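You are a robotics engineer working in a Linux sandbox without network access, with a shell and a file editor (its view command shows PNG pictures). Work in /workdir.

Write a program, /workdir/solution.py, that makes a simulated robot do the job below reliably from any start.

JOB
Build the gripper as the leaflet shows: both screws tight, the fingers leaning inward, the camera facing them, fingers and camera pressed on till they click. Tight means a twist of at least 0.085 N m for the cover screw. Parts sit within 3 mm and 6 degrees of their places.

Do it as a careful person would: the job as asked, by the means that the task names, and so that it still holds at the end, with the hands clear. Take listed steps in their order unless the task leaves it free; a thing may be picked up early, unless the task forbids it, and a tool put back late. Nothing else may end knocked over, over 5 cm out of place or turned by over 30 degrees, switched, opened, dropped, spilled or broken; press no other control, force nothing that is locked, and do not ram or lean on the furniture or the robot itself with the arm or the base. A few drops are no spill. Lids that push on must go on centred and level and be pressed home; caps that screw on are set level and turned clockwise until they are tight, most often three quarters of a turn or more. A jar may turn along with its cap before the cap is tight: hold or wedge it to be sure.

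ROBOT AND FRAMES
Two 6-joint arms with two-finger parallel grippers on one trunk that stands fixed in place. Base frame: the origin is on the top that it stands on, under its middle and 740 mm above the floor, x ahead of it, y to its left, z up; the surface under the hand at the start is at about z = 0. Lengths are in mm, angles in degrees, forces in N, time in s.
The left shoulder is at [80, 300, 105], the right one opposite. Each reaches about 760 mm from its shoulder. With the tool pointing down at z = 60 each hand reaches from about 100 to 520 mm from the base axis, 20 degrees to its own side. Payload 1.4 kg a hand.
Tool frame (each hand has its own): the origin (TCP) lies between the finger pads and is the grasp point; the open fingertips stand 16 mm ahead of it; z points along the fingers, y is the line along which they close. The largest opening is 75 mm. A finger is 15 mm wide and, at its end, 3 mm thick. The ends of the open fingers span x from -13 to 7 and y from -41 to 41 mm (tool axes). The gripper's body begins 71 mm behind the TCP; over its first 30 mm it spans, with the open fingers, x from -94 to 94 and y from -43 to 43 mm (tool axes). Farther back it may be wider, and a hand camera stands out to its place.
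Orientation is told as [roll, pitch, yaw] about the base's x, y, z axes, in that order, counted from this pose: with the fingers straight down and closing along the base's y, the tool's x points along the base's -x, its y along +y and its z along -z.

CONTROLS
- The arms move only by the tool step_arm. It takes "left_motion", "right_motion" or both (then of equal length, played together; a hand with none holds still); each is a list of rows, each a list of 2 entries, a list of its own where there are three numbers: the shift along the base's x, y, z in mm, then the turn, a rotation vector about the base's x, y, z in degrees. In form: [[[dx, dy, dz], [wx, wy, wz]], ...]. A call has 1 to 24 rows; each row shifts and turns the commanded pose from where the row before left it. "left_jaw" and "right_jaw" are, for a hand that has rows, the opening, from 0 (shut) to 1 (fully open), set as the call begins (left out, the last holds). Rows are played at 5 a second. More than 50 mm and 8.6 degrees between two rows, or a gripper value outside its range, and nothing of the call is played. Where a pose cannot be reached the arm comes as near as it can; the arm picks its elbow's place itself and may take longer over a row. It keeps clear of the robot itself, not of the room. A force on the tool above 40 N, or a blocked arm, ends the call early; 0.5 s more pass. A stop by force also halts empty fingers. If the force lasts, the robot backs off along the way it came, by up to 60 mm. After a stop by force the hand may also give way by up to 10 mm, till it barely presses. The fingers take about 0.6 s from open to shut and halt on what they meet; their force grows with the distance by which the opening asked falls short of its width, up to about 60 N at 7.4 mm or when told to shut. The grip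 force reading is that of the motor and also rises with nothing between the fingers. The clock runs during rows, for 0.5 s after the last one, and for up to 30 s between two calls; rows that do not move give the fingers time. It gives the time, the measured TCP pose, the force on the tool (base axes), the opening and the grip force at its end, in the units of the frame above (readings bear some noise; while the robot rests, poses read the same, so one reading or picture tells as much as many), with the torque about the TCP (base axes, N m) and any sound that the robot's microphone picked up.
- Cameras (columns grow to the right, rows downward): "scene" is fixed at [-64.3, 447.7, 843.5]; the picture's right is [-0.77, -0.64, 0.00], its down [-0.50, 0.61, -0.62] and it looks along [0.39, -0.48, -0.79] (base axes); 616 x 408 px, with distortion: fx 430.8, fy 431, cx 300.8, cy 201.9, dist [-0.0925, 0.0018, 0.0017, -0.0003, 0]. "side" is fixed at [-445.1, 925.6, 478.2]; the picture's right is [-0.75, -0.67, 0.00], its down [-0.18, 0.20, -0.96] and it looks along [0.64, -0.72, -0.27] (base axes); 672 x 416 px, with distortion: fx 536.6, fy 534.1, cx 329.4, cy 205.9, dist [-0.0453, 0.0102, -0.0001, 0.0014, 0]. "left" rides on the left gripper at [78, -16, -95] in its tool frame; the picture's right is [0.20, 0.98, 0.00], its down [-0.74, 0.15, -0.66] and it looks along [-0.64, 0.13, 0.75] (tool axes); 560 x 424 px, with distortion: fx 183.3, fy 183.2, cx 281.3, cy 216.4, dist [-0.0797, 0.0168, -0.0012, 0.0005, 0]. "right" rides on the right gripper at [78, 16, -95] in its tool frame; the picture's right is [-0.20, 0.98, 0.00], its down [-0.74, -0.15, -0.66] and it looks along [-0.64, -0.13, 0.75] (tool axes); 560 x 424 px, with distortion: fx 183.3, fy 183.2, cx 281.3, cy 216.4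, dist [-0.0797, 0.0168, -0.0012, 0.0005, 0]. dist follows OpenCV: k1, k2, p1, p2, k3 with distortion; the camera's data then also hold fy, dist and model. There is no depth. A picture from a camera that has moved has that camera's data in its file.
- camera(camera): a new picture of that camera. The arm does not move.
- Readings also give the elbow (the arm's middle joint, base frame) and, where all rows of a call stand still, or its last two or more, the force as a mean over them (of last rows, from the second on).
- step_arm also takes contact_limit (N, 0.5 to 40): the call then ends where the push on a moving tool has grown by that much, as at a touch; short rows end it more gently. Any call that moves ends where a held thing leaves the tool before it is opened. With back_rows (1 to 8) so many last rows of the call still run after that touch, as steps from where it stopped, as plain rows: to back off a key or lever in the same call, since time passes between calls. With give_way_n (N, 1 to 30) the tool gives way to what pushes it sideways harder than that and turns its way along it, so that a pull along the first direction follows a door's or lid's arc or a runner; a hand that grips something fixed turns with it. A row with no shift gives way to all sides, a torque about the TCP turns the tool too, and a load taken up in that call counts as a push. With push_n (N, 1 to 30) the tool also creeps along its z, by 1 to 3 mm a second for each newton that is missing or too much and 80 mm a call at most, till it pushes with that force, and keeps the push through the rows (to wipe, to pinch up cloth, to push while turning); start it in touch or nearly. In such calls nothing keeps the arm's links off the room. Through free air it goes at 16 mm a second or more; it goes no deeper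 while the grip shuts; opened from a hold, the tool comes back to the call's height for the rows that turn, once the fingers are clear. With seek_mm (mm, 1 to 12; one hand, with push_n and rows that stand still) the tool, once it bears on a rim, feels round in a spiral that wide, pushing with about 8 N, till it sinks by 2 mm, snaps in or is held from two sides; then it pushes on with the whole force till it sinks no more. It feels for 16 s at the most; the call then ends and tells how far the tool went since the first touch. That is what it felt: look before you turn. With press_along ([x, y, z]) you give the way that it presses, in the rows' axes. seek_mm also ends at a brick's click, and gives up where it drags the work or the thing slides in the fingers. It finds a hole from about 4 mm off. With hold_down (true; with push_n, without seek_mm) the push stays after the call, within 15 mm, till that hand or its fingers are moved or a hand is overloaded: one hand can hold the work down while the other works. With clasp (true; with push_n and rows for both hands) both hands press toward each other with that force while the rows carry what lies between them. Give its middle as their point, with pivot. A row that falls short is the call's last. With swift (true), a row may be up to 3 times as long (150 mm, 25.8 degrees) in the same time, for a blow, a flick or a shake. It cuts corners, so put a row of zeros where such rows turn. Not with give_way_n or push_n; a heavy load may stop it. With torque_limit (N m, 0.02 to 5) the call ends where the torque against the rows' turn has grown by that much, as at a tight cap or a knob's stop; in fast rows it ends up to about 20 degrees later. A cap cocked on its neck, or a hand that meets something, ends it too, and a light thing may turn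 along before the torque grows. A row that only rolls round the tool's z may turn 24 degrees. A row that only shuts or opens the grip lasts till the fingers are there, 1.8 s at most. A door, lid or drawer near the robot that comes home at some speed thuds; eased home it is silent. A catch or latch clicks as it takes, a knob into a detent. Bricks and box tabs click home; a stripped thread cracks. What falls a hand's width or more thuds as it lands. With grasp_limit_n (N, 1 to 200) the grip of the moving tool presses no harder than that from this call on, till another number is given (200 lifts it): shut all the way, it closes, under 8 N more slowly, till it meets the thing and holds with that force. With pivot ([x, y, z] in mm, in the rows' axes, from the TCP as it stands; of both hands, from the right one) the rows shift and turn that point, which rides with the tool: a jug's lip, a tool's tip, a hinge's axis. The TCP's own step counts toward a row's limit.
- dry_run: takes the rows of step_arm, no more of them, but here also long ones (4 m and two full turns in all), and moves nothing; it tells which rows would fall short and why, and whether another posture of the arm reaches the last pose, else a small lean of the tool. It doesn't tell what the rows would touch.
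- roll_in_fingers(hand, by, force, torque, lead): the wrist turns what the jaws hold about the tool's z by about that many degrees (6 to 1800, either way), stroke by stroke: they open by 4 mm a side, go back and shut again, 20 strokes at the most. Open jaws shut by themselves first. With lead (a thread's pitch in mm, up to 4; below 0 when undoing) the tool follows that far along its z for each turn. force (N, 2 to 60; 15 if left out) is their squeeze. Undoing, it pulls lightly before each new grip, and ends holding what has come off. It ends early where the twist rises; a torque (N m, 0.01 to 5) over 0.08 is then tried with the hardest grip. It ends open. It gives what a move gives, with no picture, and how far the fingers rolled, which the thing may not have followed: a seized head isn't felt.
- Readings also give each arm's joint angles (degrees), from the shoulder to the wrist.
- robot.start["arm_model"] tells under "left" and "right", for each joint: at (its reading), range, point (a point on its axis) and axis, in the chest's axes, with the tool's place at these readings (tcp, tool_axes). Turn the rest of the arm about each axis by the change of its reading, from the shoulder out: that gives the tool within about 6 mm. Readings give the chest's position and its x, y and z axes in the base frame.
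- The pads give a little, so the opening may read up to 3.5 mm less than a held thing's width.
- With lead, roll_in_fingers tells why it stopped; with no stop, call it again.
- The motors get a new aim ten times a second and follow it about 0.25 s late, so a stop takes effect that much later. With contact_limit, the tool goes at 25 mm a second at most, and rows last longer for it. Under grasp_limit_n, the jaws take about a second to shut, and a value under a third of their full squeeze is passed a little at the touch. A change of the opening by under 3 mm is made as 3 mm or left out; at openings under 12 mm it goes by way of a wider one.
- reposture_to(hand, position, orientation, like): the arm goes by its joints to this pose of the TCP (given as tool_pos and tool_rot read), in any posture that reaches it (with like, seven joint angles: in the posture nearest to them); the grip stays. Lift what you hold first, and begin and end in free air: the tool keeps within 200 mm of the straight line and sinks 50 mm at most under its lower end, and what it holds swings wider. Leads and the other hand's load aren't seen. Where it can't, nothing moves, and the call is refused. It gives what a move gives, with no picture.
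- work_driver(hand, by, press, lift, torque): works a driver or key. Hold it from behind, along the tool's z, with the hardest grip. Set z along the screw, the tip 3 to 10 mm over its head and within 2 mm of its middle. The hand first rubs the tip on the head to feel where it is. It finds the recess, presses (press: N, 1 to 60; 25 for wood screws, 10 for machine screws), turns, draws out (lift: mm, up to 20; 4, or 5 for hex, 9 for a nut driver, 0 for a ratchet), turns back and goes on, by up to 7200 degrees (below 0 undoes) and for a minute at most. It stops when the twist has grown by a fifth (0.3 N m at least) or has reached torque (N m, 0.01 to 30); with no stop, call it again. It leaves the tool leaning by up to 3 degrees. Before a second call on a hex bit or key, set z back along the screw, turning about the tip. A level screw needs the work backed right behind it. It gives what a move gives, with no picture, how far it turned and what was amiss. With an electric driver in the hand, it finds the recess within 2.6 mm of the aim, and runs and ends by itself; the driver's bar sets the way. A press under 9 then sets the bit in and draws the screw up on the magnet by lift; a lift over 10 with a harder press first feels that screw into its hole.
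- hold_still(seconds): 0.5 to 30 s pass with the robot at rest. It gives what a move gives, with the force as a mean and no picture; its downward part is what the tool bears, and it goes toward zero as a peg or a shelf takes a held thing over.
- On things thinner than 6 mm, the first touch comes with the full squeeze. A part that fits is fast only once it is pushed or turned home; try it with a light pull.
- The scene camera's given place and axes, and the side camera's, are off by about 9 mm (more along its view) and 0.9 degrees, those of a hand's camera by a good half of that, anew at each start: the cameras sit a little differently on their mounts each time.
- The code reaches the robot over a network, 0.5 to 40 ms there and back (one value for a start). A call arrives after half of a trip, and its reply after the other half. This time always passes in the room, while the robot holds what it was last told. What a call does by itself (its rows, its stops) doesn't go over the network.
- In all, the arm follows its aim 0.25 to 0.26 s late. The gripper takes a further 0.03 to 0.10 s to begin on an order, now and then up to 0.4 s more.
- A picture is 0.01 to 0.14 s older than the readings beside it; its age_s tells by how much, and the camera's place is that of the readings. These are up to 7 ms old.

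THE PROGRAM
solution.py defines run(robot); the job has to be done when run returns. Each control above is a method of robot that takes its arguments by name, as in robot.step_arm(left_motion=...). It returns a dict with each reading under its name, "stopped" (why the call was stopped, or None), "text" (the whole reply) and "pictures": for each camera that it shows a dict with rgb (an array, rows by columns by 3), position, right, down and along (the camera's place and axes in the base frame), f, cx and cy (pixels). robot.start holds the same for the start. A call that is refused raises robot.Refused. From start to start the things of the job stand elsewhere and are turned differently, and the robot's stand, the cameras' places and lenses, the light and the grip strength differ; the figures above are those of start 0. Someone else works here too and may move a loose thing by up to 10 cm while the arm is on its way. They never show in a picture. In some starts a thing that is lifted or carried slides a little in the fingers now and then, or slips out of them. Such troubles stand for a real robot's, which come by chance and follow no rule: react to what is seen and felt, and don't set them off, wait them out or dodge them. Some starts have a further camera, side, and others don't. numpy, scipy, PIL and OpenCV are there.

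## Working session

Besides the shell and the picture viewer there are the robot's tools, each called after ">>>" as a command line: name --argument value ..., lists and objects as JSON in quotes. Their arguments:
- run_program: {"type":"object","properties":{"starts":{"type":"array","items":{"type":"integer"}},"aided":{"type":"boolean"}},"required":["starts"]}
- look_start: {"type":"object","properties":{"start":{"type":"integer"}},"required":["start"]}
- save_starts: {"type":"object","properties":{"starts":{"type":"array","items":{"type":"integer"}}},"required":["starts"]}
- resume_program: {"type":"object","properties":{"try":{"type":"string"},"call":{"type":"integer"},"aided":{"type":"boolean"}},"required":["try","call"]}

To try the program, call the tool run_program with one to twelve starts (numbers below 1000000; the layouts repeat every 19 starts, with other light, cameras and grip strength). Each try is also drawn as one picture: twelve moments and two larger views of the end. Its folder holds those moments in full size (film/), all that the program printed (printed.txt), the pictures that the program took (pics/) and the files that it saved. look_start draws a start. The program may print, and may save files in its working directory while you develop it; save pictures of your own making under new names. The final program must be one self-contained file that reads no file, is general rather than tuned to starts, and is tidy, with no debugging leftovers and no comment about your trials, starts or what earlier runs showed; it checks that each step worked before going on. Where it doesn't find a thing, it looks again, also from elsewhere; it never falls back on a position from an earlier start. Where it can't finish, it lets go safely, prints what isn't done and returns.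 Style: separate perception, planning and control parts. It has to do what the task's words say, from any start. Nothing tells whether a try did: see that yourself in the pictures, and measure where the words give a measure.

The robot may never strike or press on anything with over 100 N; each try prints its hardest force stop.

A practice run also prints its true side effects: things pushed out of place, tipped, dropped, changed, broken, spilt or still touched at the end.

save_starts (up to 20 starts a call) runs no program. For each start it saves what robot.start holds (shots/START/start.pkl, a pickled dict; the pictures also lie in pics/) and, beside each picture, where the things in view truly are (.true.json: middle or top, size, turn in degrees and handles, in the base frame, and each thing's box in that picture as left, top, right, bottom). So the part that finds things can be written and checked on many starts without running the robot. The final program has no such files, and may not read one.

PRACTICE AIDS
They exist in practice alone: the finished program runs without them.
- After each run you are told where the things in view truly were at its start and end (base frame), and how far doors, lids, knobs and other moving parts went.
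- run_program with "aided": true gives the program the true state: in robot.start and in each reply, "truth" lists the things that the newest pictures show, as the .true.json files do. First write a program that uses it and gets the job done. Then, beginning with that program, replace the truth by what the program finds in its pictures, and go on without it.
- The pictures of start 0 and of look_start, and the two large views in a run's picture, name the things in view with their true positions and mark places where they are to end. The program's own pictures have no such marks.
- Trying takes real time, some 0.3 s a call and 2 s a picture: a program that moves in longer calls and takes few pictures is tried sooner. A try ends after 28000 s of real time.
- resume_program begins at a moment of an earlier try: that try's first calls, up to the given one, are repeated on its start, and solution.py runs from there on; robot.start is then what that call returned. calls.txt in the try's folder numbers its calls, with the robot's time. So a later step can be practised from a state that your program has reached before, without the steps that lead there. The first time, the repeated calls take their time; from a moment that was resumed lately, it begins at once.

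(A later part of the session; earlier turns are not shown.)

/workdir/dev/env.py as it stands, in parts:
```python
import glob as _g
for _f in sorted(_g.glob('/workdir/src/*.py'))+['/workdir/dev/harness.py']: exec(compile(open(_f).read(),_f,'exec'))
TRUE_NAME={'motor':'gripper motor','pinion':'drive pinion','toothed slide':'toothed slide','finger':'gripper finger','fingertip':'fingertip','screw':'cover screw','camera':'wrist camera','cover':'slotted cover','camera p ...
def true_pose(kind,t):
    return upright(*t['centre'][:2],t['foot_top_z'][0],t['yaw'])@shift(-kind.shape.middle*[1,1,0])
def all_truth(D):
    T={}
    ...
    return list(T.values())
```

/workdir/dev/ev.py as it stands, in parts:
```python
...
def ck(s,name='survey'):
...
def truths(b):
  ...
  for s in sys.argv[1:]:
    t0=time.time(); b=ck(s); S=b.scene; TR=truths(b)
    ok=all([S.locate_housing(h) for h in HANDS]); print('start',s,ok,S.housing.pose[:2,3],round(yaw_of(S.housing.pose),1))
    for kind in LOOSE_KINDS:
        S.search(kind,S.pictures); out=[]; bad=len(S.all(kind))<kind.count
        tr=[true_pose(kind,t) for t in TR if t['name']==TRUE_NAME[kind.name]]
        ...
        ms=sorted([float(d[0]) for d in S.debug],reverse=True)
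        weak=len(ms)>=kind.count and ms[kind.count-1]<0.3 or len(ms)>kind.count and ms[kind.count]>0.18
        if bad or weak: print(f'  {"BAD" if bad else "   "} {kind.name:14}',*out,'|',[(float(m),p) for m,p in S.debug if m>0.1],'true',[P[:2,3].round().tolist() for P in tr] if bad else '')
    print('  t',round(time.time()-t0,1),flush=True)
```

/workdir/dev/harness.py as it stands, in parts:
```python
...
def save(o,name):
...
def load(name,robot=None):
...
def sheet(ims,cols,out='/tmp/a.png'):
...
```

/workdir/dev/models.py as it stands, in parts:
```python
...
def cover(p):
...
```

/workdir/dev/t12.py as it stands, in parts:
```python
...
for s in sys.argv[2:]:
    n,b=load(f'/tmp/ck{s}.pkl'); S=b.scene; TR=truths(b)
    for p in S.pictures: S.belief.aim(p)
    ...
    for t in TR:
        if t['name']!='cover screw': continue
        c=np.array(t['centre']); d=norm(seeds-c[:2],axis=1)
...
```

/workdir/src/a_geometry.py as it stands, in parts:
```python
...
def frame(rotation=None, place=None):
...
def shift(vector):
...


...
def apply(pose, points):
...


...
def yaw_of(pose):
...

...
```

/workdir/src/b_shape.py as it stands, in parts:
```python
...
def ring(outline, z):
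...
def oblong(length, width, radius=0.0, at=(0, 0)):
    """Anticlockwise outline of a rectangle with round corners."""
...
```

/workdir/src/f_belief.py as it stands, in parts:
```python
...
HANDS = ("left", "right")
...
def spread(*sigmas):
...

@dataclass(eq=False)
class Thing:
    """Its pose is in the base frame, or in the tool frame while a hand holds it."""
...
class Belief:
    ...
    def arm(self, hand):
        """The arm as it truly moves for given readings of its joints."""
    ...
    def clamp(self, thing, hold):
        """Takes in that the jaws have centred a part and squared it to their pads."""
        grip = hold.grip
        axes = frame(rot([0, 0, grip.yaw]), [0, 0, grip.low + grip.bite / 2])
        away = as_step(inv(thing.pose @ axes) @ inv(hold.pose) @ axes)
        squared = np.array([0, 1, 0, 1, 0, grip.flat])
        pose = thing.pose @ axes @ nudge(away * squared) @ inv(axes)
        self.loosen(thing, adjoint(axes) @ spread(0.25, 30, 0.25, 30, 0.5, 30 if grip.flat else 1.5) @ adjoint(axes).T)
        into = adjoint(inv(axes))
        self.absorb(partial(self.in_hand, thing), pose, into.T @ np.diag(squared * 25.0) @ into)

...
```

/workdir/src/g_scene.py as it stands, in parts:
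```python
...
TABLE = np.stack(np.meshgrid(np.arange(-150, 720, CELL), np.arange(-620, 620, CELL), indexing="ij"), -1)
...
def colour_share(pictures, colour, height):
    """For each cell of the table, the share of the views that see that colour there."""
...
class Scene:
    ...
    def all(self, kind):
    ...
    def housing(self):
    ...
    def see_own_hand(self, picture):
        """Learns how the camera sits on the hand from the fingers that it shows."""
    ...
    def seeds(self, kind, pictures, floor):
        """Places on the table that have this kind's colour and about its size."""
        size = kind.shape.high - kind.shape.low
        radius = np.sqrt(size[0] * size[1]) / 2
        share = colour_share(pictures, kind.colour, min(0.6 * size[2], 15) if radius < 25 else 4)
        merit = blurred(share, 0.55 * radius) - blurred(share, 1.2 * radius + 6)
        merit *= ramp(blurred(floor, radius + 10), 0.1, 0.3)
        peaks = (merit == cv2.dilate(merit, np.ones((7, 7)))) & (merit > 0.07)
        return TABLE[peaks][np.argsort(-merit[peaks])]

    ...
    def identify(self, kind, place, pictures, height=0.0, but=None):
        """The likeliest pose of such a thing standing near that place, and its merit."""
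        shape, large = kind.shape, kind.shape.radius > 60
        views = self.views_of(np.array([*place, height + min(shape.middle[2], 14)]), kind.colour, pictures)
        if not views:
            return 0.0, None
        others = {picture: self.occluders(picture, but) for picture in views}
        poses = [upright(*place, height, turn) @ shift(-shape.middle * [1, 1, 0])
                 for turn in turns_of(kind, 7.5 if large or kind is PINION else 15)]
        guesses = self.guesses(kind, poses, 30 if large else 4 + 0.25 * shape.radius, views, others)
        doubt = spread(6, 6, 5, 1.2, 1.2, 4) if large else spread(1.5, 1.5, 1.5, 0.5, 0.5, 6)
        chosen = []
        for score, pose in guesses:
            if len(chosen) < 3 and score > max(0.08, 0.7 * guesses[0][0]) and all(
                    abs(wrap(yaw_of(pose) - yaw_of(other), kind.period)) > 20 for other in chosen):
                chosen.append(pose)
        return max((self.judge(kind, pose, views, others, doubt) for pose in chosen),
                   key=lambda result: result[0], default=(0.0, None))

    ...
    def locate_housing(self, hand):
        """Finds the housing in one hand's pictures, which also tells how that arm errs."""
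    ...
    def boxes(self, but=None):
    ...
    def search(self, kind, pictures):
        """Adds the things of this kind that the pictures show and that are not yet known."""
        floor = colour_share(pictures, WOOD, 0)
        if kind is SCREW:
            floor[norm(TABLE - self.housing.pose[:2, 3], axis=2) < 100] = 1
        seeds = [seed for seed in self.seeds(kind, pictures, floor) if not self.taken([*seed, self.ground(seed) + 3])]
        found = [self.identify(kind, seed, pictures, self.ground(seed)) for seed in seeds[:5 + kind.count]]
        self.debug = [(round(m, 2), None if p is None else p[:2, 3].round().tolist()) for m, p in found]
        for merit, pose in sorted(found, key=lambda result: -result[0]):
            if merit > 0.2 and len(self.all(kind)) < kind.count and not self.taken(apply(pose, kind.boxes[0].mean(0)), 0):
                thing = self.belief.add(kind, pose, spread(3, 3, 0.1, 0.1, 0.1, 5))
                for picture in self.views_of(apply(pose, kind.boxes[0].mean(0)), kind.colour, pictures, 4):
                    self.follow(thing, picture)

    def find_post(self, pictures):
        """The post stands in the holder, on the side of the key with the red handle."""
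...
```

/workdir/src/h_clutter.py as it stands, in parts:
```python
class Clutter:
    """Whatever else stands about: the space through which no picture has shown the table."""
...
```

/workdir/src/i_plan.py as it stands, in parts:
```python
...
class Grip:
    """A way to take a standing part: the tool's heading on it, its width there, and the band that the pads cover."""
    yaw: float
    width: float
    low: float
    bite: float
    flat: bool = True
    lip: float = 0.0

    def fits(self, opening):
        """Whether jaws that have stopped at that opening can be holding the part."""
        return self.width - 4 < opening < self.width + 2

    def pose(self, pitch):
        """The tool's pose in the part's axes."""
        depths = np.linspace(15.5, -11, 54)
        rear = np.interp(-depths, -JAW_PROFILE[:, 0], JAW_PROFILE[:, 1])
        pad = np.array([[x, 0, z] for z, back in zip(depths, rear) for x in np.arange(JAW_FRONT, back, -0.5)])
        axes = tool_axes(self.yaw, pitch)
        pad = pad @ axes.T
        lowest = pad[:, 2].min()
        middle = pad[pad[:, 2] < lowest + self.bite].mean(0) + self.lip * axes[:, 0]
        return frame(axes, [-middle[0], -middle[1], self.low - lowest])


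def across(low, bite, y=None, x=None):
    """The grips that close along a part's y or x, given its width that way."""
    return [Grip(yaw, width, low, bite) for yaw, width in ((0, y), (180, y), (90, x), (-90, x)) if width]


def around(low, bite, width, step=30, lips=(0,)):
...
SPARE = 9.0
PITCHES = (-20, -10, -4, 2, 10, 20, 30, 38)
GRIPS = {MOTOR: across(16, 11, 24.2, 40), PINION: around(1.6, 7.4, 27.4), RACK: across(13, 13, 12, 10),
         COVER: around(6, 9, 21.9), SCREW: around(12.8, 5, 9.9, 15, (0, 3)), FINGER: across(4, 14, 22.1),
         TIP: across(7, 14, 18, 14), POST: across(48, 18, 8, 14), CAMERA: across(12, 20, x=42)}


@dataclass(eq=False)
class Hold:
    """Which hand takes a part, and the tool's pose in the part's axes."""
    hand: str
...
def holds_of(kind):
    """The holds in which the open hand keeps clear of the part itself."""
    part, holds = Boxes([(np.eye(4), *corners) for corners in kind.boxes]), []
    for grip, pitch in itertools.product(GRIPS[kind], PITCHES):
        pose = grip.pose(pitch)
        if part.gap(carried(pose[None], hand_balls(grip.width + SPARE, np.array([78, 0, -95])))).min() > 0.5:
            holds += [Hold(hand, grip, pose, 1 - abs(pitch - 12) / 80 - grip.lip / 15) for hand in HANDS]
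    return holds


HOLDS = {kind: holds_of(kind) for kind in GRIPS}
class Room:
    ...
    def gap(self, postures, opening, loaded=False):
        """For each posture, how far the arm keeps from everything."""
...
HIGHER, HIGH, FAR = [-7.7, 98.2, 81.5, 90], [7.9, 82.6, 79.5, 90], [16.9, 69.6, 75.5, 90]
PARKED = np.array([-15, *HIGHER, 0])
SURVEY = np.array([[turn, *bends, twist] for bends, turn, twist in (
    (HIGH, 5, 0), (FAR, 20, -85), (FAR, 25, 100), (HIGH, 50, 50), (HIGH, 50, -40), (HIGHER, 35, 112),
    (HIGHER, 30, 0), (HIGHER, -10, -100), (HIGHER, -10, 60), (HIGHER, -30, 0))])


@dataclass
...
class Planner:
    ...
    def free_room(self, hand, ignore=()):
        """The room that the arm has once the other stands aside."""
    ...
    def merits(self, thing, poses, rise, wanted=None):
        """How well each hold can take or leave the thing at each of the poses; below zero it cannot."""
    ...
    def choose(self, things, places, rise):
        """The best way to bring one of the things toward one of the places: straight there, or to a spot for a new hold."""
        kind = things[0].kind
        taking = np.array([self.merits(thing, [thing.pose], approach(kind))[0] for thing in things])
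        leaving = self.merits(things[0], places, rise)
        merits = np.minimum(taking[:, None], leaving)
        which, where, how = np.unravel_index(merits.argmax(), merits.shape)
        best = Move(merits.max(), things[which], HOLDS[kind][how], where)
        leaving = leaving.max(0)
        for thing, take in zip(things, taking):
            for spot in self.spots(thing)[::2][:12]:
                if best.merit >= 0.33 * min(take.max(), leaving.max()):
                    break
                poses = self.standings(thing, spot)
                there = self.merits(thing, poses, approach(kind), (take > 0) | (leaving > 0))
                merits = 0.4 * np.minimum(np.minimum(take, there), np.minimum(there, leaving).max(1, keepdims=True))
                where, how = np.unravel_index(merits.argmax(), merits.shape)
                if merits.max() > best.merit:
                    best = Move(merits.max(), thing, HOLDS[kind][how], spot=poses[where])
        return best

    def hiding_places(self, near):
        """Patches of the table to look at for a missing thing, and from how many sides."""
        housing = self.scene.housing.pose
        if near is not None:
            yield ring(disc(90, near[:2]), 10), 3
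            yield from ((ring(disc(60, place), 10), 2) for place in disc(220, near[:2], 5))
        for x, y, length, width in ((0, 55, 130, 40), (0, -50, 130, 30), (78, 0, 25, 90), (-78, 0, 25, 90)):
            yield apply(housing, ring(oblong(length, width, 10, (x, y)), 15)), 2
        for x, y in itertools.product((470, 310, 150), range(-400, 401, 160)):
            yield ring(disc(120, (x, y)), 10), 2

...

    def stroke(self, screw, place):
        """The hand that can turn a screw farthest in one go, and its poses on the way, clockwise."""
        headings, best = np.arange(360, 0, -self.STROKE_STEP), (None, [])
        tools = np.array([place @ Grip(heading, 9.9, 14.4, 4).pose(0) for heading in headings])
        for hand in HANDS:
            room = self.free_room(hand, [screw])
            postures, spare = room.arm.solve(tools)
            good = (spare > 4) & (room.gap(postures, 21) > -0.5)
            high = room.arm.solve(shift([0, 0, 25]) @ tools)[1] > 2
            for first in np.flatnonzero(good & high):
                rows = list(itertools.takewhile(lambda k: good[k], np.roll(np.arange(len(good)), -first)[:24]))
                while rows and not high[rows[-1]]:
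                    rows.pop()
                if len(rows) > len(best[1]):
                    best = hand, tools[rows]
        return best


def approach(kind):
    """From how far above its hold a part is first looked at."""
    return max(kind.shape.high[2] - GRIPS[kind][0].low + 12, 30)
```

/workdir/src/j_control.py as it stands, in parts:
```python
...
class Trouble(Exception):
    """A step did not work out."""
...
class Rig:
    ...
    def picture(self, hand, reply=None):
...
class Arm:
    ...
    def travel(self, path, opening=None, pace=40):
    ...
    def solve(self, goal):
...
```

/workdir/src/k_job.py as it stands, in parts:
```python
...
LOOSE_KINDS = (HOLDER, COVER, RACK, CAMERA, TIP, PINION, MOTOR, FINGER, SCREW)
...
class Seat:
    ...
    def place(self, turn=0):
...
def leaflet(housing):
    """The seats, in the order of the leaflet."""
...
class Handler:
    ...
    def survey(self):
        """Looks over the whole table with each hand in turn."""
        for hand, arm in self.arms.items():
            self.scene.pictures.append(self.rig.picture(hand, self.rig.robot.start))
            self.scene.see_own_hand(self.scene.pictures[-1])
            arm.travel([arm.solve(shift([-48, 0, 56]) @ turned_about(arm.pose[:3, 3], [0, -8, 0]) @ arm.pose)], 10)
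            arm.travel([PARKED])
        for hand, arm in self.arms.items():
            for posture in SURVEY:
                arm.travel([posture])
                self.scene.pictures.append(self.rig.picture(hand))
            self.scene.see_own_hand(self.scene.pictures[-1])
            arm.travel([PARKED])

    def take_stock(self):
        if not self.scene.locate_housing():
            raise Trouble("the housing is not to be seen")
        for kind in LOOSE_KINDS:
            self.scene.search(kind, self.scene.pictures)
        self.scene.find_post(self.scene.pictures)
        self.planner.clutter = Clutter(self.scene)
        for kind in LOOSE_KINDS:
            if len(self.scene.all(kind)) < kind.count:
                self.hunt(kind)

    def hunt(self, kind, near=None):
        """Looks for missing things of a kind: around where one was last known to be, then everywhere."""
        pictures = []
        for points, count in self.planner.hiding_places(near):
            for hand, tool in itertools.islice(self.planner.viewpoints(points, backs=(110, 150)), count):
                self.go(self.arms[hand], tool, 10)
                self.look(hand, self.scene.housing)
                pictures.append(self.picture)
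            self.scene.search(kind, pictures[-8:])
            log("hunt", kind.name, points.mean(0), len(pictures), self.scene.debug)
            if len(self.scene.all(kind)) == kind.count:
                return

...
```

View /tmp/a.png

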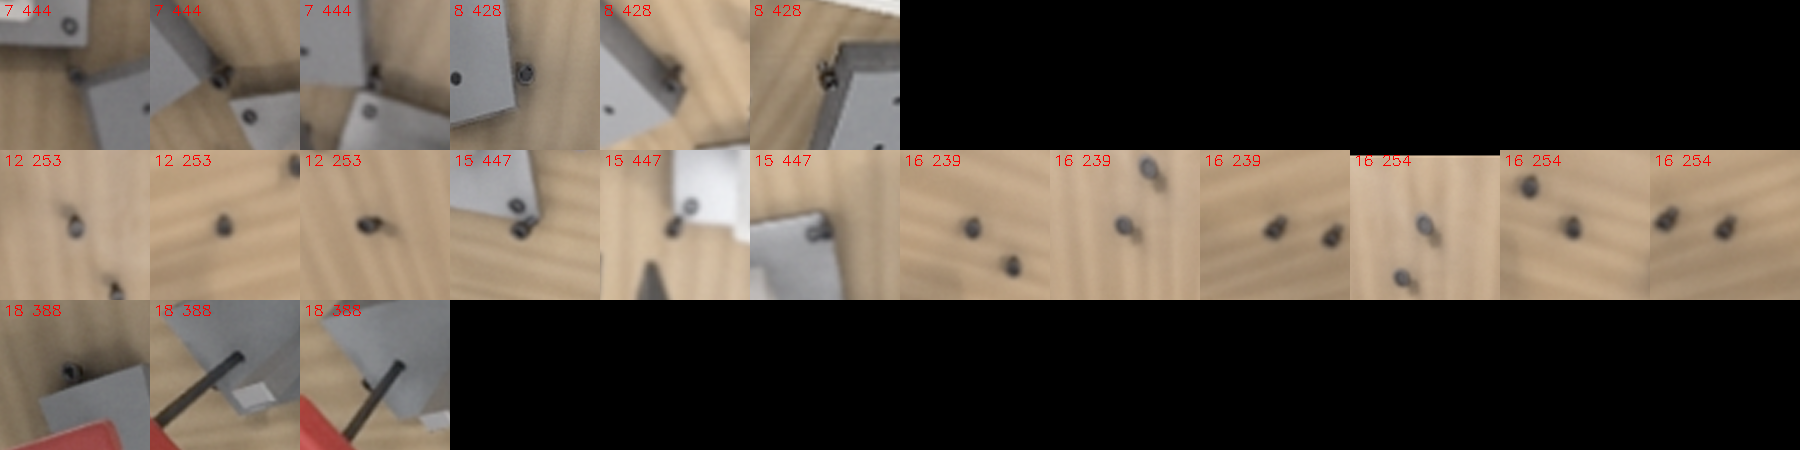

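```bash
cd /workdir; python - <<'EOF'
p='src/g_scene.py'; s=open(p).read()
s=s.replace('''        guesses = self.guesses(kind, poses, 30 if large else 4 + 0.25 * shape.radius, views, others)
''','''        for reach in (30, 30, 10) if large else (4 + 0.25 * shape.radius,):
            guesses = self.guesses(kind, poses, reach, views, others)
            poses = [pose for _, pose in guesses[:8]]
''')
s=s.replace("doubt = spread(6, 6, 5, 1.2, 1.2, 4) if large","doubt = spread(4, 4, 3, 1, 1, 4) if large")
s=s.replace("for seed in seeds[:5 + kind.count]]","for seed in seeds[:40 if kind is SCREW else 8]]")
s=s.replace("if merit > 0.2 and len(self.all(kind))","if merit > (0.12 if kind is PINION else 0.2) and len(self.all(kind))")
open(p,'w').write(s)
EOF
cd dev; python - <<'EOF'
s=open('ev.py').read()
s=s.replace("b=ck(s); S=b.scene; TR=truths(b)","n,b=load(f'/tmp/ck{s}.pkl'); S=b.scene; TR=truths(b)")
s=s.replace("ok=all([S.locate_housing(h) for h in HANDS]); print('start',s,ok,S.housing.pose[:2,3],round(yaw_of(S.housing.pose),1))","print('start',s)")
s=s.replace("        S.search(kind,S.pictures); out","        if kind is COVER: S.find_post(S.pictures)\n        S.search(kind,S.pictures); out")
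s=s.replace("weak=len(ms)>=kind.count and ms[kind.count-1]<0.3 or len(ms)>kind.count and ms[kind.count]>0.18","""dd=[m for m,p in S.debug if p and min(norm(P[:2,3]-p) for P in tr)>12]; gg=[max([m for m,p in S.debug if p and norm(P[:2,3]-p)<12]+[0]) for P in tr]
        weak=min(gg)<max(dd+[0.05])+0.15""")
s=s.replace("if m>0.1]","if m>0.15]")
s=s.replace("    print('  t',round(time.time()-t0,1),flush=True)","""    P=[true_pose(POST,t) for t in TR if t['name']=='camera post'][0]; log('  post',(S.all(POST)[0].pose-P)[:3,3],'t',time.time()-t0)
    b.planner.clutter=Clutter(S); b.seats=leaflet(S.housing); save((n,b),f'/tmp/st{s}.pkl')""")
open('ev.py','w').write(s)
EOF
export OMP_NUM_THREADS=1; python ev.py $(seq 0 9) > /tmp/e1.txt & python ev.py $(seq 10 18) > /tmp/e2.txt; wait; cat /tmp/e1.txt /tmp/e2.txt | cut -c1-250
```

```text
start 0
  BAD screw          [-0.6 -1.1 -0. ] 0.0 | [(0.43, [326.0, -349.0])] true [[368.0, -25.0], [327.0, -348.0]]
  post [0.01 -0.78 0.21] t 26.20
start 1
  post [0.81 0.01 0.31] t 23.77
start 2
  post [1.41 -0.71 0.24] t 22.59
start 3
  post [0.87 -0.43 0.19] t 22.18
start 4
  post [-0.72 0.49 0.19] t 22.13
start 5
  post [0.59 0.02 0.42] t 22.86
start 6
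  BAD screw          [ 1.   0.1 -0. ] -0.0 | [(0.37, [157.0, 43.0])] true [[156.0, 43.0], [207.0, -9.0]]
  post [1.00 0.58 0.40] t 23.00
start 7
  BAD screw          [ 0.8  0.  -0. ] -0.0 | [(0.4, [473.0, -18.0])] true [[444.0, -74.0], [472.0, -18.0]]
  post [1.23 0.24 0.26] t 22.38
start 8
      screw          [-0.8  2.  -0. ] 0.0 [ 0.8  1.1 -0. ] 0.0 | [(0.5, [464.0, 128.0]), (0.23, [429.0, -14.0]), (0.19, [-49.0, 328.0])] true 
  post [0.19 1.64 0.19] t 22.79
start 9
  BAD cover          | [] true [[505.0, 27.0]]
  post [0.66 -0.85 0.30] t 19.99
start 10
  post [1.30 -0.52 0.32] t 25.25
start 11
      pinion         [0.8 0.4 0. ] -0.0 | [(0.18, [472.0, 85.0])] true 
  post [0.60 0.53 0.35] t 24.68
start 12
  post [-0.40 0.37 0.29] t 22.98
start 13
  post [0.01 0.13 0.32] t 23.12
start 14
      pinion         [ 1.1  0.1 -0. ] 0.2 | [(0.18, [287.0, 100.0])] true 
  post [0.51 0.87 0.35] t 22.50
start 15
  BAD screw          [-0.5  0.8 -0. ] 0.0 | [(0.36, [551.0, -197.0])] true [[447.0, 148.0], [551.0, -198.0]]
  post [0.77 0.22 0.26] t 21.82
start 16
      screw          [ 0.4 -0.8  0. ] 0.0 [ 0.5 -0.5  0. ] -0.0 | [(0.21, [239.0, -231.0]), (0.24, [254.0, -205.0])] true 
  post [1.21 0.43 0.30] t 23.92
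start 17
      pinion         [0.3 1.7 0. ] 0.3 | [(0.16, [510.0, 215.0])] true 
  post [0.31 1.33 0.30] t 23.37
start 18
  BAD screw          [1.  0.3 0. ] -0.0 | [(0.43, [454.0, -195.0])] true [[453.0, -195.0], [388.0, -476.0]]
  post [1.72 -2.22 0.56] t 22.93
```

```bash
cd /workdir; sed -i 's/if not self.taken(\[\*seed, self.ground(seed) + 3\])\]/if not self.taken([*seed, self.ground(seed) + 3], 0)]/' src/g_scene.py; cd dev; export OMP_NUM_THREADS=1; python ev.py 0 6 7 > /tmp/e1.txt & python ev.py 15 18 > /tmp/e2.txt; wait; cat /tmp/e1.txt /tmp/e2.txt | cut -c1-250
cat > t13.py <<'EOF'
from ev import *
n,b=load(f'/tmp/ck9.pkl'); S=b.scene
sh=colour_share(S.pictures,PALE,4); fl=colour_share(S.pictures,WOOD,0)
print(S.seeds(COVER,S.pictures,fl)[:10].tolist(), S.identify(COVER,[505,27],S.pictures))
n,b2=load(f'/tmp/st9.pkl'); h=b2.planner.clutter.height
sheet([np.dstack([(x[::-1,::-1]*255).astype(np.uint8)]*3) for x in (sh,fl,cv2.resize(h/340,None,fx=3,fy=3,interpolation=0))],3)
EOF
python t13.py
```

```text
start 0
  post [-0.02 -0.81 0.21] t 25.19
start 6
  post [1.07 0.55 0.40] t 23.39
start 7
      screw          [ 0.8  0.  -0. ] -0.0 [-0.2  0.7 -0. ] 0.0 | [(0.4, [473.0, -18.0]), (0.23, [444.0, -74.0])] true 
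  post [1.25 0.22 0.26] t 22.67
start 15
  BAD screw          [-0.5  0.8 -0. ] 0.0 | [(0.36, [551.0, -197.0])] true [[447.0, 148.0], [551.0, -198.0]]
  post [0.77 0.22 0.26] t 24.42
start 18
  BAD screw          [1.  0.3 0. ] -0.0 | [(0.43, [454.0, -195.0])] true [[453.0, -195.0], [388.0, -476.0]]
  post [1.72 -2.22 0.56] t 23.44
[[462.0, -248.0], [66.0, -236.0], [339.0, -620.0], [375.0, 46.0], [375.0, -2.0], [495.0, -620.0], [144.0, -620.0], [66.0, 367.0], [9.0, 1.0], [60.0, 229.0]] (np.float64(0.69756076692835), array([[  0.08,  -1.  ,   0.  , 504.75],
       [  1.  ,   0.08,   0.  ,  27.56],
       [  0.  ,   0.  ,   1.  ,   0.  ],
       [  0.  ,   0.  ,   0.  ,   1.  ]]))
```

View /tmp/a.png

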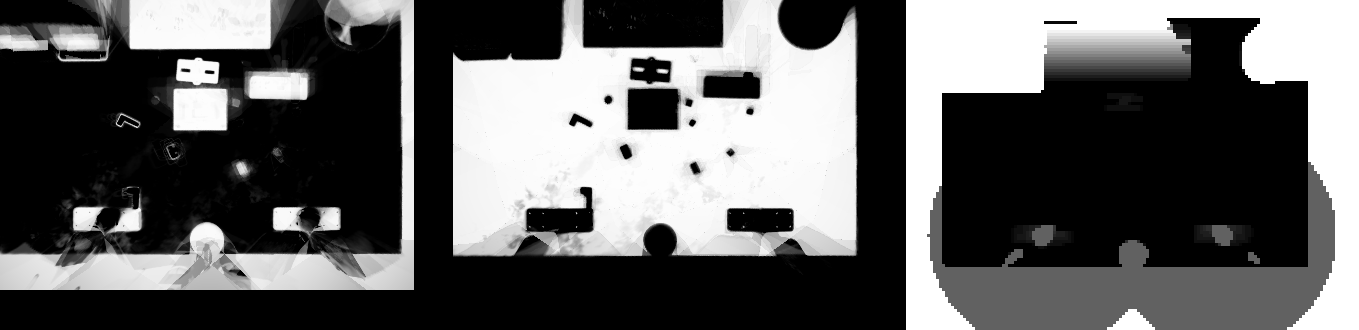

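```bash
cd /workdir; python - <<'EOF'
p='src/g_scene.py'; s=open(p).read()
s=s.replace('''        share = colour_share(pictures, kind.colour, min(0.6 * size[2], 15) if radius < 25 else 4)
''','''        height = min(0.6 * size[2], 15) if radius < 25 else 4
        share = colour_share(pictures, kind.colour, height)
        if radius > 25 and self.all(HOUSING):
            share *= self.boxes().gap(np.dstack([TABLE, np.full(TABLE.shape, [height, 0])])) > 0
''')
open(p,'w').write(s)
EOF
cd dev; cat > pl.py <<'EOF'
from ev import *
for s in sys.argv[1:]:
    t0=time.time(); n,b=load(f'/tmp/st{s}.pkl'); S=b.scene; TR=truths(b); P=b.planner; b.seats=leaflet(S.housing)
    for t in TR:
        if t['name']=='cover screw' and min(norm(th.pose[:2,3]-t['centre'][:2]) for th in S.all(SCREW))>8: S.belief.add(SCREW,true_pose(SCREW,t),np.eye(6))
    out=[]
    for seat in b.seats:
        turns=np.arange(0,360,seat.kind.period or 30); txt=seat.name.replace('first ','1').replace('second ','2')[:7]+':'
        for k in range(4):
            things=[t for t in S.all(seat.kind) if not t.fitted]
            places=[seat.place(turn)@shift([0,0,seat.drop]) for turn in turns]
            m=P.choose(things,places,seat.ledges[0]-seat.drop+12)
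            txt+=f'{m.hold.hand[0]}{m.merit:.2f}'+('>' if m.spot is not None else '')
            if m.merit<0: 
                txt+='!!!'+str([round(P.merits(t,[t.pose],approach(t.kind)).max(),2) for t in things])+str(round(P.merits(things[0],places,seat.ledges[0]-seat.drop+12).max(),2)); m.place=0; break
            if m.spot is None: break
            m.thing.pose=m.spot
        m.thing.pose=seat.place(turns[m.place or 0]); m.thing.fitted=True; seat.thing=m.thing
        if seat.kind is SCREW:
            m.thing.pose=m.thing.pose@shift([0,0,-THREAD]); h,tools=P.stroke(m.thing,m.thing.pose); txt+=f'[{h and h[0]}{len(tools)}]'
        out.append(txt)
    print(s,S.housing.pose[:2,3].round(),*out,round(time.time()-t0),flush=True)
EOF
export OMP_NUM_THREADS=1; (python ev.py 9; python pl.py $(seq 0 9)) > /tmp/e1.txt 2>&1 & python pl.py $(seq 10 18) > /tmp/e2.txt 2>&1; wait; cat /tmp/e1.txt /tmp/e2.txt | cut -c1-330
```

```text
start 9
  post [0.67 -0.81 0.30] t 24.67
0 [330.  20.] motor:l0.71 pinion:r0.83 1slide:l0.97 2slide:l0.97 cover:l0.97 1screw:r0.97[l24] 2screw:r0.29[l24] 1finger:r0.97 2finger:l0.97 1finger:r0.90 2finger:r0.90 camera :r0.90 camera:l0.31>r0.78 6
1 [380.  21.] motor:l0.71 pinion:r0.83 1slide:l0.90 2slide:l0.97 cover:l0.90 1screw:l0.90[None0] 2screw:r0.97[r7] 1finger:r0.97 2finger:r0.90 1finger:r0.88 2finger:r0.78 camera :r0.61 camera:r0.31>r0.78 5
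2 [330. -80.] motor:r0.71 pinion:l0.82 1slide:r0.97 2slide:l0.97 cover:l0.90 1screw:r0.97[r24] 2screw:r0.97[r24] 1finger:r0.72 2finger:r0.97 1finger:r0.90 2finger:r0.90 camera :r0.90 camera:l-0.24>!!![np.float64(-0.6)]0.9 8
3 [380.  70.] motor:l0.71 pinion:l0.83 1slide:l0.97 2slide:l0.97 cover:l0.97 1screw:l0.97[l24] 2screw:r0.90[l24] 1finger:r0.90 2finger:l0.88 1finger:r0.78 2finger:l0.78 camera :r0.29>l0.90 camera:l-0.24>!!![np.float64(-0.6)]0.9 7
4 [380.  21.] motor:r0.70 pinion:r0.83 1slide:l0.90 2slide:l0.39>l0.97 cover:l0.97 1screw:l0.90[l2] 2screw:r0.97[l24] 1finger:l0.79 2finger:r0.23>r0.90 1finger:r0.90 2finger:l0.79 camera :r0.65 camera:r0.24>r0.78 7
5 [380. 120.] motor:l0.70 pinion:l0.83 1slide:l0.97 2slide:l0.97 cover:l0.90 1screw:l0.97[l24] 2screw:l0.97[l24] 1finger:l0.97 2finger:l0.78 1finger:l0.97 2finger:r0.35>l0.97 camera :l0.68 camera:r0.36>l0.90 6
6 [231.  70.] motor:l0.71 pinion:l0.82 1slide:l0.97 2slide:l0.97 cover:l0.97 1screw:r0.97[l24] 2screw:l0.88[l24] 1finger:r0.97 2finger:r0.90 1finger:r0.90 2finger:r0.49 camera :r0.90 camera:l0.90 6
7 [380.  20.] motor:l0.71 pinion:l0.81 1slide:l0.97 2slide:l0.97 cover:l0.97 1screw:l0.90[l4] 2screw:l0.90[l24] 1finger:l0.36>l0.90 2finger:l0.90 1finger:r0.78 2finger:r0.78 camera :r0.25 camera:r0.31>r0.78 5
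8 [379. 122.] motor:l0.71 pinion:l0.83 1slide:l0.97 2slide:l0.88 cover:l0.97 1screw:l0.97[l24] 2screw:l-0.16>!!![np.float64(-0.4)]0.98[l24] 1finger:r0.35 2finger:l-0.24>!!![np.float64(-0.6)]0.98 1finger:l0.97 2finger:l0.05 camera :l0.68 camera:l-0.24>!!![np.float64(-0.6)]0.9 17
9 [380.  20.] motor:l0.71 pinion:l0.83 1slide:l0.90 2slide:l0.35>l0.97 cover:l0.90 1screw:r0.90[l3] 2screw:l0.90[l24] 1finger:r0.90 2finger:r0.39>l0.97 1finger:r0.90 2finger:r0.68 camera :r0.90 camera:r0.78 5
10 [330. -30.] motor:r0.70 pinion:l0.83 1slide:l0.90 2slide:r0.78 cover:l0.97 1screw:r0.97[r24] 2screw:l0.97[l24] 1finger:r0.97 2finger:l0.90 1finger:l0.90 2finger:r0.90 camera :r0.90 camera:r0.35>r0.90 8
11 [381. 120.] motor:l0.71 pinion:l0.83 1slide:l0.97 2slide:l0.80 cover:l0.97 1screw:l0.97[l24] 2screw:r0.90[l24] 1finger:l0.97 2finger:l0.97 1finger:l0.90 2finger:l0.90 camera :l0.34 camera:l0.90 6
12 [379. 121.] motor:l0.71 pinion:l0.83 1slide:l0.97 2slide:l0.97 cover:l0.97 1screw:l0.97[l24] 2screw:l0.97[l24] 1finger:l0.97 2finger:r0.39>l0.97 1finger:l0.90 2finger:r0.67 camera :l0.68 camera:l0.90 8
13 [380.  70.] motor:l0.55 pinion:r0.59 1slide:l0.97 2slide:l0.97 cover:l0.97 1screw:l0.97[l24] 2screw:r0.78[l24] 1finger:l0.97 2finger:r0.78 1finger:l0.90 2finger:r0.78 camera :l0.78 camera:l0.90 5
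14 [381.  20.] motor:l0.71 pinion:r0.83 1slide:r0.97 2slide:l0.97 cover:l0.97 1screw:l0.96[l3] 2screw:r0.97[l24] 1finger:r0.97 2finger:l0.97 1finger:r0.90 2finger:l0.90 camera :r0.77 camera:r0.31>r0.78 6
15 [380.  70.] motor:r0.70 pinion:l0.83 1slide:l0.97 2slide:l0.97 cover:l0.97 1screw:l0.97[l8] 2screw:r0.90[l24] 1finger:r0.39>l0.97 2finger:r0.78 1finger:l0.90 2finger:l0.78 camera :r0.36>l0.90 camera:r0.68 6
16 [380. -30.] motor:l0.71 pinion:l0.83 1slide:l0.90 2slide:r0.97 cover:l0.90 1screw:r0.97[r5] 2screw:r0.97[r24] 1finger:r0.97 2finger:l0.97 1finger:r0.90 2finger:l0.78 camera :r0.79 camera:r0.21>r0.81 6
17 [379. 121.] motor:l0.71 pinion:l0.83 1slide:l0.97 2slide:l0.97 cover:l0.97 1screw:l0.97[l24] 2screw:l0.97[l24] 1finger:l0.97 2finger:r0.38 1finger:l0.90 2finger:r0.68 camera :r0.36>l0.97 camera:l0.36>l0.90 8
18 [330. -80.] motor:r0.71 pinion:r0.83 1slide:l0.78 2slide:r0.97 cover:l0.90 1screw:r0.97[r24] 2screw:r0.53[r24] 1finger:r0.97 2finger:l0.97 1finger:r0.97 2finger:l-0.24>!!![np.float64(-0.6)]0.9 camera :r0.83 camera:r0.90 8
```

```bash
cd /workdir/dev; cat > lay2.py <<'EOF'
from ev import *
ims=[]
for s in sys.argv[1:]:
    n,b=load(f'/tmp/st{s}.pkl'); S=b.scene; k=.75
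    im=np.full((int(800*k),int(1100*k),3),255,np.uint8)
    px=lambda p:np.c_[(550-p[:,1])*k,(700-p[:,0])*k].round().astype(np.int32)
    C=b.planner.clutter
    for i,j in zip(*np.nonzero(C.height>15)):
        c=C.CORNER[:2]+10*np.array([i,j]); v=int(230-C.height[i,j]/2); cv2.fillConvexPoly(im,px(oblong(10,10,at=c)),(255,v,v))
    for t in S.belief.things:
        for lo,hi in t.kind.boxes:
            cv2.polylines(im,[px(apply(t.pose,ring(oblong(*(hi-lo)[:2],at=(hi+lo)[:2]/2),0)))],True,(0,0,0) if t.kind is not SCREW else (255,0,0),1,cv2.LINE_AA)
        cv2.putText(im,t.kind.name[-6:],tuple(px(t.pose[None,:3,3])[0]+[8,-8]),0,.4,(0,0,255))
    cv2.putText(im,s,(5,20),0,.8,(0,0,0)); ims.append(im)
sheet(ims,2)
EOF
python lay2.py 2 3 8 18
```

```text
(no output)
```

View /tmp/a.png

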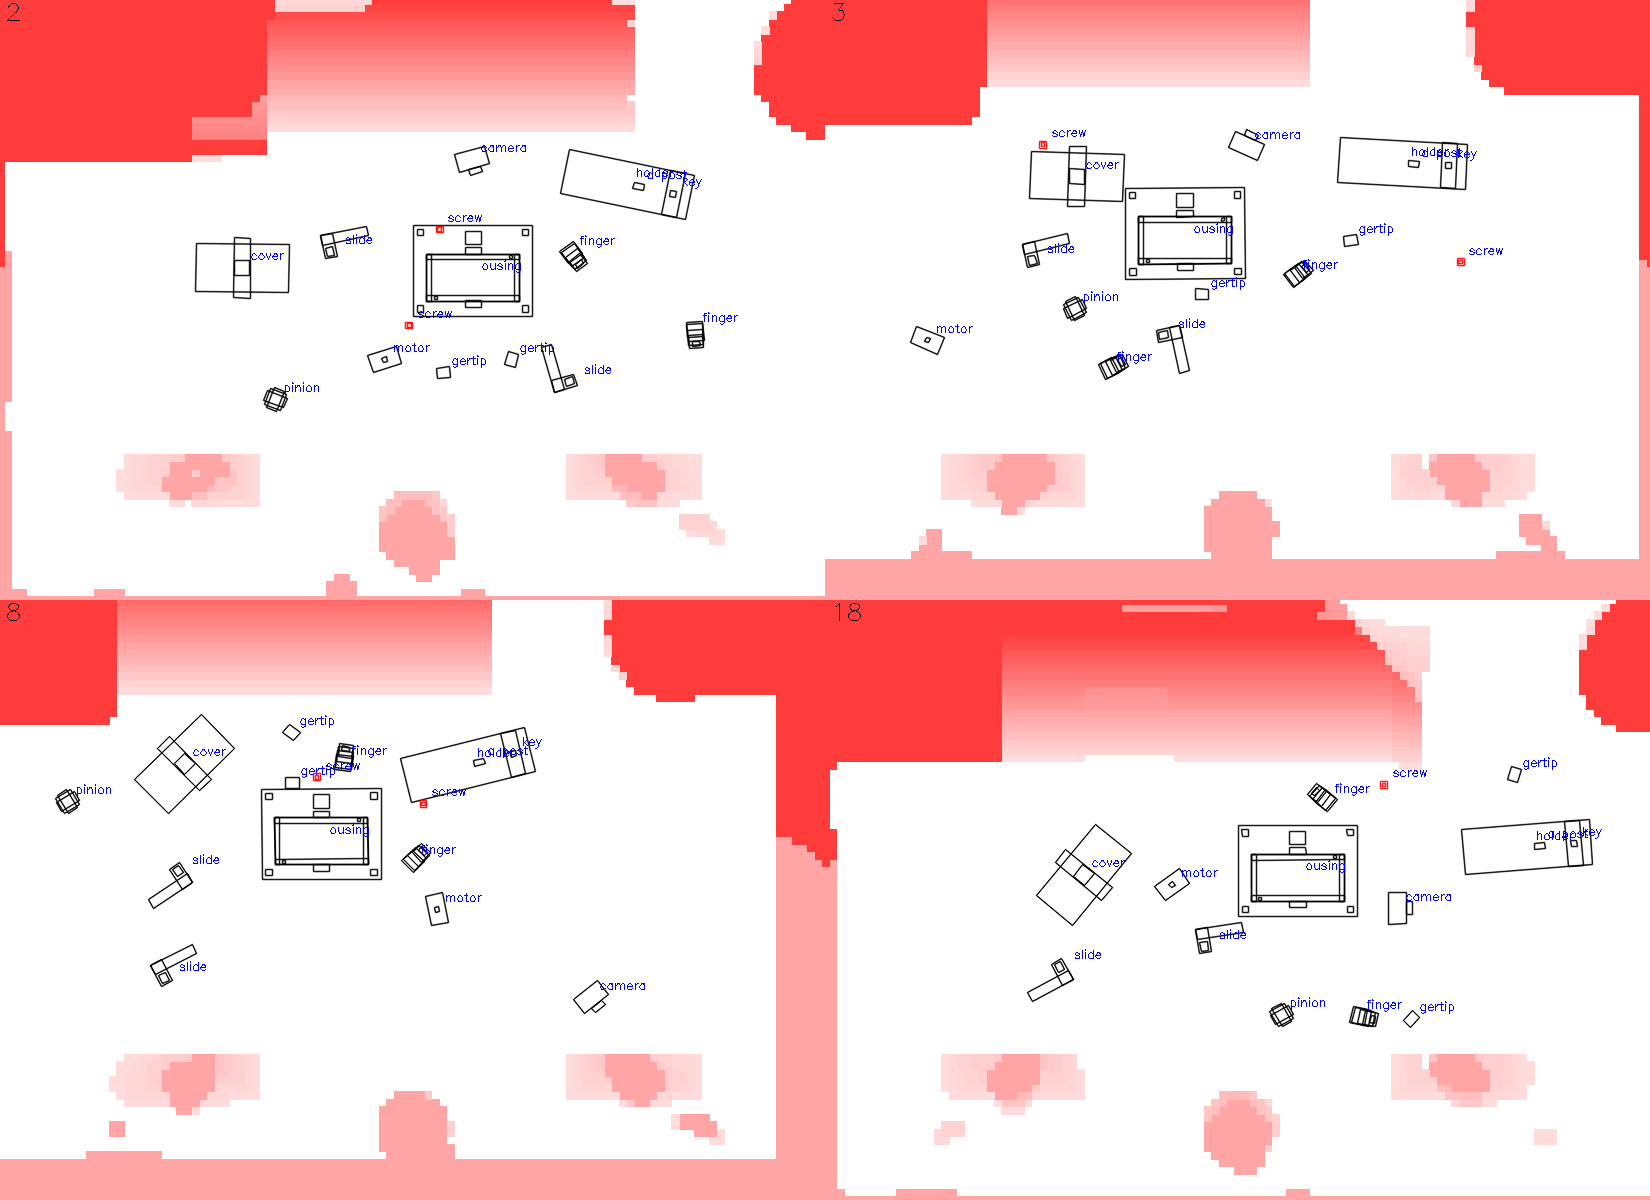

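```bash
cd /workdir/dev; cat > t14.py <<'EOF'
from ev import *
for s in range(19):
    n,b=load(f'/tmp/st{s}.pkl'); S=b.scene; TR=truths(b); P=b.planner
    for t in TR:
        if t['name']=='cover screw' and min(norm(th.pose[:2,3]-t['centre'][:2]) for th in S.all(SCREW))>8: S.belief.add(SCREW,true_pose(SCREW,t),np.eye(6))
    out=[]
    for th in S.belief.things:
        if th.kind in HOLDS:
            T=min([t for t in TR if t['name']==TRUE_NAME[th.kind.name]],key=lambda t:norm(th.pose[:2,3]-t['centre'][:2]))
            m=P.merits(th,[th.pose],approach(th.kind))[0]
            g=S.boxes(th).gap(np.array([[*T['centre'][:2],th.pose[2,3]+15,5]]))[0]
            if m.max()<.7 and th.kind is not MOTOR or m.max()<.5 or (th.kind is SCREW and g<8): out.append(f"{th.kind.name}{th.pose[:2,3].round()} {m.max():.2f} n{(m>0).sum()}"+(f' gap{g:.1f}' if th.kind is SCREW else ''))
    print(s,*out,sep=' | ')
print([ (k,v) for k,v in [t for t in TR if t['name']=='cover screw'][0].items()], sorted({t['name'] for t in TR}))
EOF
python t14.py
```

```text
0 | screw[367. -25.] 0.29 n1 gap1.5
1 | camera post[ 503. -229.] 0.68 n5
2
3 | camera[506. -11.] 0.54 n2
4 | camera[ 184. -260.] 0.60 n1 | finger[ 509. -113.] 0.58 n1
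5
6
7 | camera post[ 507. -164.] 0.68 n3 | screw[444. -73.] 0.90 n18 gap0.6
8 | camera[ 171. -237.] -0.60 n0 | fingertip[457. 161.] 0.33 n5 | screw[429. -14.] -0.40 n0 gap2.2
9 | fingertip[ 383. -271.] 0.60 n1
10
11
12 | camera post[514. -49.] 0.68 n3
13 | pinion[146. 215.] 0.62 n7
14
15 | screw[447. 148.] 0.97 n164 gap6.9
16 | camera[504. -89.] 0.53 n5
17 | finger[ 386. -143.] 0.38 n2
18 | fingertip[ 142. -231.] -0.60 n0 | screw[ 388. -476.] 0.53 n6 gap1.3
[('name', 'cover screw'), ('centre', [453.0, -195.0, 9.0]), ('size', [10.0, 10.0, 18.0]), ('yaw', 7.0), ('tilt', 0), ('foot_top_z', [0.0, 18.0])] ['camera post', 'cover screw', 'drive pinion', 'filament spool', 'fingertip', 'gripper finger', 'gripper motor', 'leaflet', 'parts bin', 'slotted cover', 't-handle hex key', 'tool holder', 'toothed slide', 'wrist camera']
```

```bash
cd /workdir; python - <<'EOF'
p='src/i_plan.py'; s=open(p).read()
s=s.replace('''    """A way to take a standing part: the tool's heading on it, its width there, and the band that the pads cover."""''','''    """A way to take a standing part: the tool's heading on it, its width there, and the band that the pads cover.

    The pads' middle lies at that place on the part, or lip beside it. Only a firm grip serves to fit the part.
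    """''')
s=s.replace('''    lip: float = 0.0

''','''    lip: float = 0.0
    at: tuple = (0, 0)
    firm: bool = True

''',1)
s=s.replace("return frame(axes, [-middle[0], -middle[1], self.low - lowest])","return frame(axes, [*(self.at - middle[:2]), self.low - lowest])")
s=s.replace('''def across(low, bite, y=None, x=None):''','''def across(low, bite, y=None, x=None, **options):''')
s=s.replace("return [Grip(yaw, width, low, bite) for yaw","return [Grip(yaw, width, low, bite, **options) for yaw")
s=s.replace("PITCHES = (-20, -10, -4, 2, 10, 20, 30, 38)","PITCHES = (-35, -28, -20, -10, -4, 2, 10, 20, 30, 38, 45)")
a=s.index('GRIPS = {'); b=s.index('@dataclass(eq=False)\nclass Hold')
s=s[:a]+'''GRIPS = {MOTOR: across(16, 11, 24.2, 40), PINION: around(1.6, 7.4, 27.4), RACK: across(13, 13, 12, 10),
         COVER: around(6, 9, 21.9), SCREW: around(12.8, 5, 9.9, 15, (0, 3, -3)),
         FINGER: across(4, 14, 22.1) + across(48.5, 11, 10, 6, at=(-19, 0), firm=False),
         TIP: across(7, 14, 18, 14) + across(14, 7, 18, 14, firm=False), POST: across(48, 18, 8, 14),
         CAMERA: across(12, 20, x=42) + across(14, 14, y=32, at=(0, -4))}


'''+s[b:]
s=s.replace("1 - abs(pitch - 12) / 80 - grip.lip / 15)","1 - abs(pitch - 12) / 80 - abs(grip.lip) / 15 - 0.2 * (not grip.firm))")
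s=s.replace("leaving = self.merits(things[0], places, rise)","leaving = self.merits(things[0], places, rise, [hold.grip.firm for hold in HOLDS[kind]])")
a=s.index('    def stroke'); b=s.index('def approach')
s=s[:a]+'''    def stroke(self, screw, place):
        """The hand that can turn a screw farthest in one go, and its poses on the way, clockwise."""
        headings, best = np.arange(360, 0, -self.STROKE_STEP), (None, [])
        for pitch, hand in itertools.product((0, 7, 14), HANDS):
            tools = np.array([place @ Grip(heading, 9.9, 14.4, 4).pose(pitch) for heading in headings])
            room = self.free_room(hand, [screw])
            postures, spare = room.arm.solve(tools)
            good = (spare > 4) & (room.gap(postures, 21) > -0.5)
            high = room.arm.solve(shift([0, 0, 25]) @ tools)[1] > 2
            for first in np.flatnonzero(good & high):
                rows = list(itertools.takewhile(lambda k: good[k], np.roll(np.arange(len(good)), -first)[:24]))
                while rows and not high[rows[-1]]:
                    rows.pop()
                if len(rows) > len(best[1]) + pitch / 4:
                    best = hand, tools[rows]
        return best


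'''+s[b:]
open(p,'w').write(s)
p='src/f_belief.py'; s=open(p).read()
s=s.replace("[0, 0, grip.low + grip.bite / 2])","[*grip.at, grip.low + grip.bite / 2])")
open(p,'w').write(s)
EOF
cd dev; export OMP_NUM_THREADS=1; python pl.py $(seq 0 9) > /tmp/e1.txt 2>&1 & python pl.py $(seq 10 18) > /tmp/e2.txt 2>&1; wait; cat /tmp/e1.txt /tmp/e2.txt | sed -E 's/[0-9]?[a-z]+ ?:[lr]0\.[6-9][0-9] //g' | cut -c1-330
```

```text
0 [330.  20.] 1screw:r0.97[l24] 2screw:r0.29[l24] 11
1 [380.  21.] 1screw:l0.90[l15] 2screw:r0.97[l24] 9
2 [330. -80.] 1screw:r0.97[r24] 2screw:r0.97[r24] 13
3 [380.  70.] 1screw:l0.97[l24] 2screw:r0.90[l24] camera :r0.29>l0.90 camera:r0.31>l0.78 12
4 [380.  21.] 2slide:l0.39>l0.97 1screw:l0.90[l19] 2screw:r0.97[l24] 2finger:r0.28>r0.90 camera:r0.24>r0.78 14
5 [380. 120.] 1screw:l0.97[l24] 2screw:l0.97[l24] 2finger:r0.35>l0.97 camera:r0.59 12
6 [231.  70.] 1screw:r0.97[l24] 2screw:l0.88[l24] 2finger:r0.50 13
7 [380.  20.] 1screw:l0.90[l22] 2screw:l0.90[l24] 1finger:l0.36>l0.90 camera :r0.25 camera:r0.31>r0.78 11
8 [379. 122.] 1screw:l0.97[l24] 2screw:r0.09[l24] 1finger:r0.35 2finger:l0.10>l0.97 2finger:l0.31>l0.97 camera:l0.35 11
9 [380.  20.] 2slide:l0.35>l0.97 1screw:r0.90[l21] 2screw:l0.90[l24] 2finger:r0.39>l0.97 11
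10 [330. -30.] 1screw:r0.97[r24] 2screw:l0.97[l24] 14
11 [381. 120.] 1screw:l0.97[l24] 2screw:r0.90[l24] camera :l0.59 11
12 [379. 121.] 1screw:l0.97[l24] 2screw:l0.97[l24] 2finger:r0.39>l0.97 15
13 [380.  70.] motor:l0.55 pinion:r0.59 1screw:l0.97[l24] 2screw:r0.78[l24] 11
14 [381.  20.] 1screw:l0.96[l21] 2screw:r0.97[l24] 12
15 [380.  70.] 1screw:l0.97[l24] 2screw:r0.90[l24] 1finger:r0.39>l0.97 camera :r0.36>l0.90 12
16 [380. -30.] 1screw:r0.97[r24] 2screw:r0.97[r24] camera:r0.32>r0.81 13
17 [379. 121.] 1screw:l0.97[l24] 2screw:l0.97[l24] 2finger:r0.59 camera :r0.36>l0.97 camera:l0.34 14
18 [330. -80.] 1screw:r0.97[r24] 2screw:r0.53[r24] 2finger:r0.17>r0.90 11
```

```bash
cd /workdir; python - <<'EOF'
p='src/k_job.py'; s=open(p).read()
a=s.index('        for hand, arm in self.arms.items():\n            for posture in SURVEY'); b=s.index('    def hunt')
s=s[:a]+'''        for hand, arm in self.arms.items():
            for postures in SURVEY, SECOND_SURVEY:
                for posture in postures:
                    arm.travel([posture])
                    self.scene.pictures.append(self.rig.picture(hand))
                self.scene.see_own_hand(self.scene.pictures[-1])
                arm.travel([PARKED])
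                if self.scene.locate_housing(hand):
                    break
            else:
                raise Trouble("the housing is not to be seen")

    def take_stock(self):
        for kind in LOOSE_KINDS:
            self.scene.search(kind, self.scene.pictures)
            if kind is HOLDER and self.scene.all(HOLDER):
                self.scene.find_post(self.scene.pictures)
        self.planner.clutter = Clutter(self.scene)
        for kind in LOOSE_KINDS:
            if len(self.scene.all(kind)) < kind.count:
                self.hunt(kind)

'''+s[b:]
open(p,'w').write(s)
p='src/i_plan.py'; s=open(p).read()
s=s.replace('''(HIGHER, -30, 0))])
''','''(HIGHER, -30, 0))])
SECOND_SURVEY = np.array([[turn, *FAR, twist] for turn, twist in itertools.product((25, 42, 60), (-60, 0, 60))])
''')
s=s.replace('''        for x, y in itertools.product((470, 310, 150)''','''        for holder in self.scene.all(HOLDER):
            for x, y, length, width in ((0, 38, 170, 10), (0, -38, 170, 10), (93, 0, 10, 60), (-93, 0, 10, 60)):
                yield apply(holder.pose, ring(oblong(length, width, 4, (x, y)), 15)), 2
        for x, y in itertools.product((470, 310, 150)''')
open(p,'w').write(s)
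EOF
grep -n "SECOND" src/*.py | head
```

```text
src/i_plan.py:149:SECOND_SURVEY = np.array([[turn, *FAR, twist] for turn, twist in itertools.product((25, 42, 60), (-60, 0, 60))])
src/k_job.py:71:            for postures in SURVEY, SECOND_SURVEY:
```

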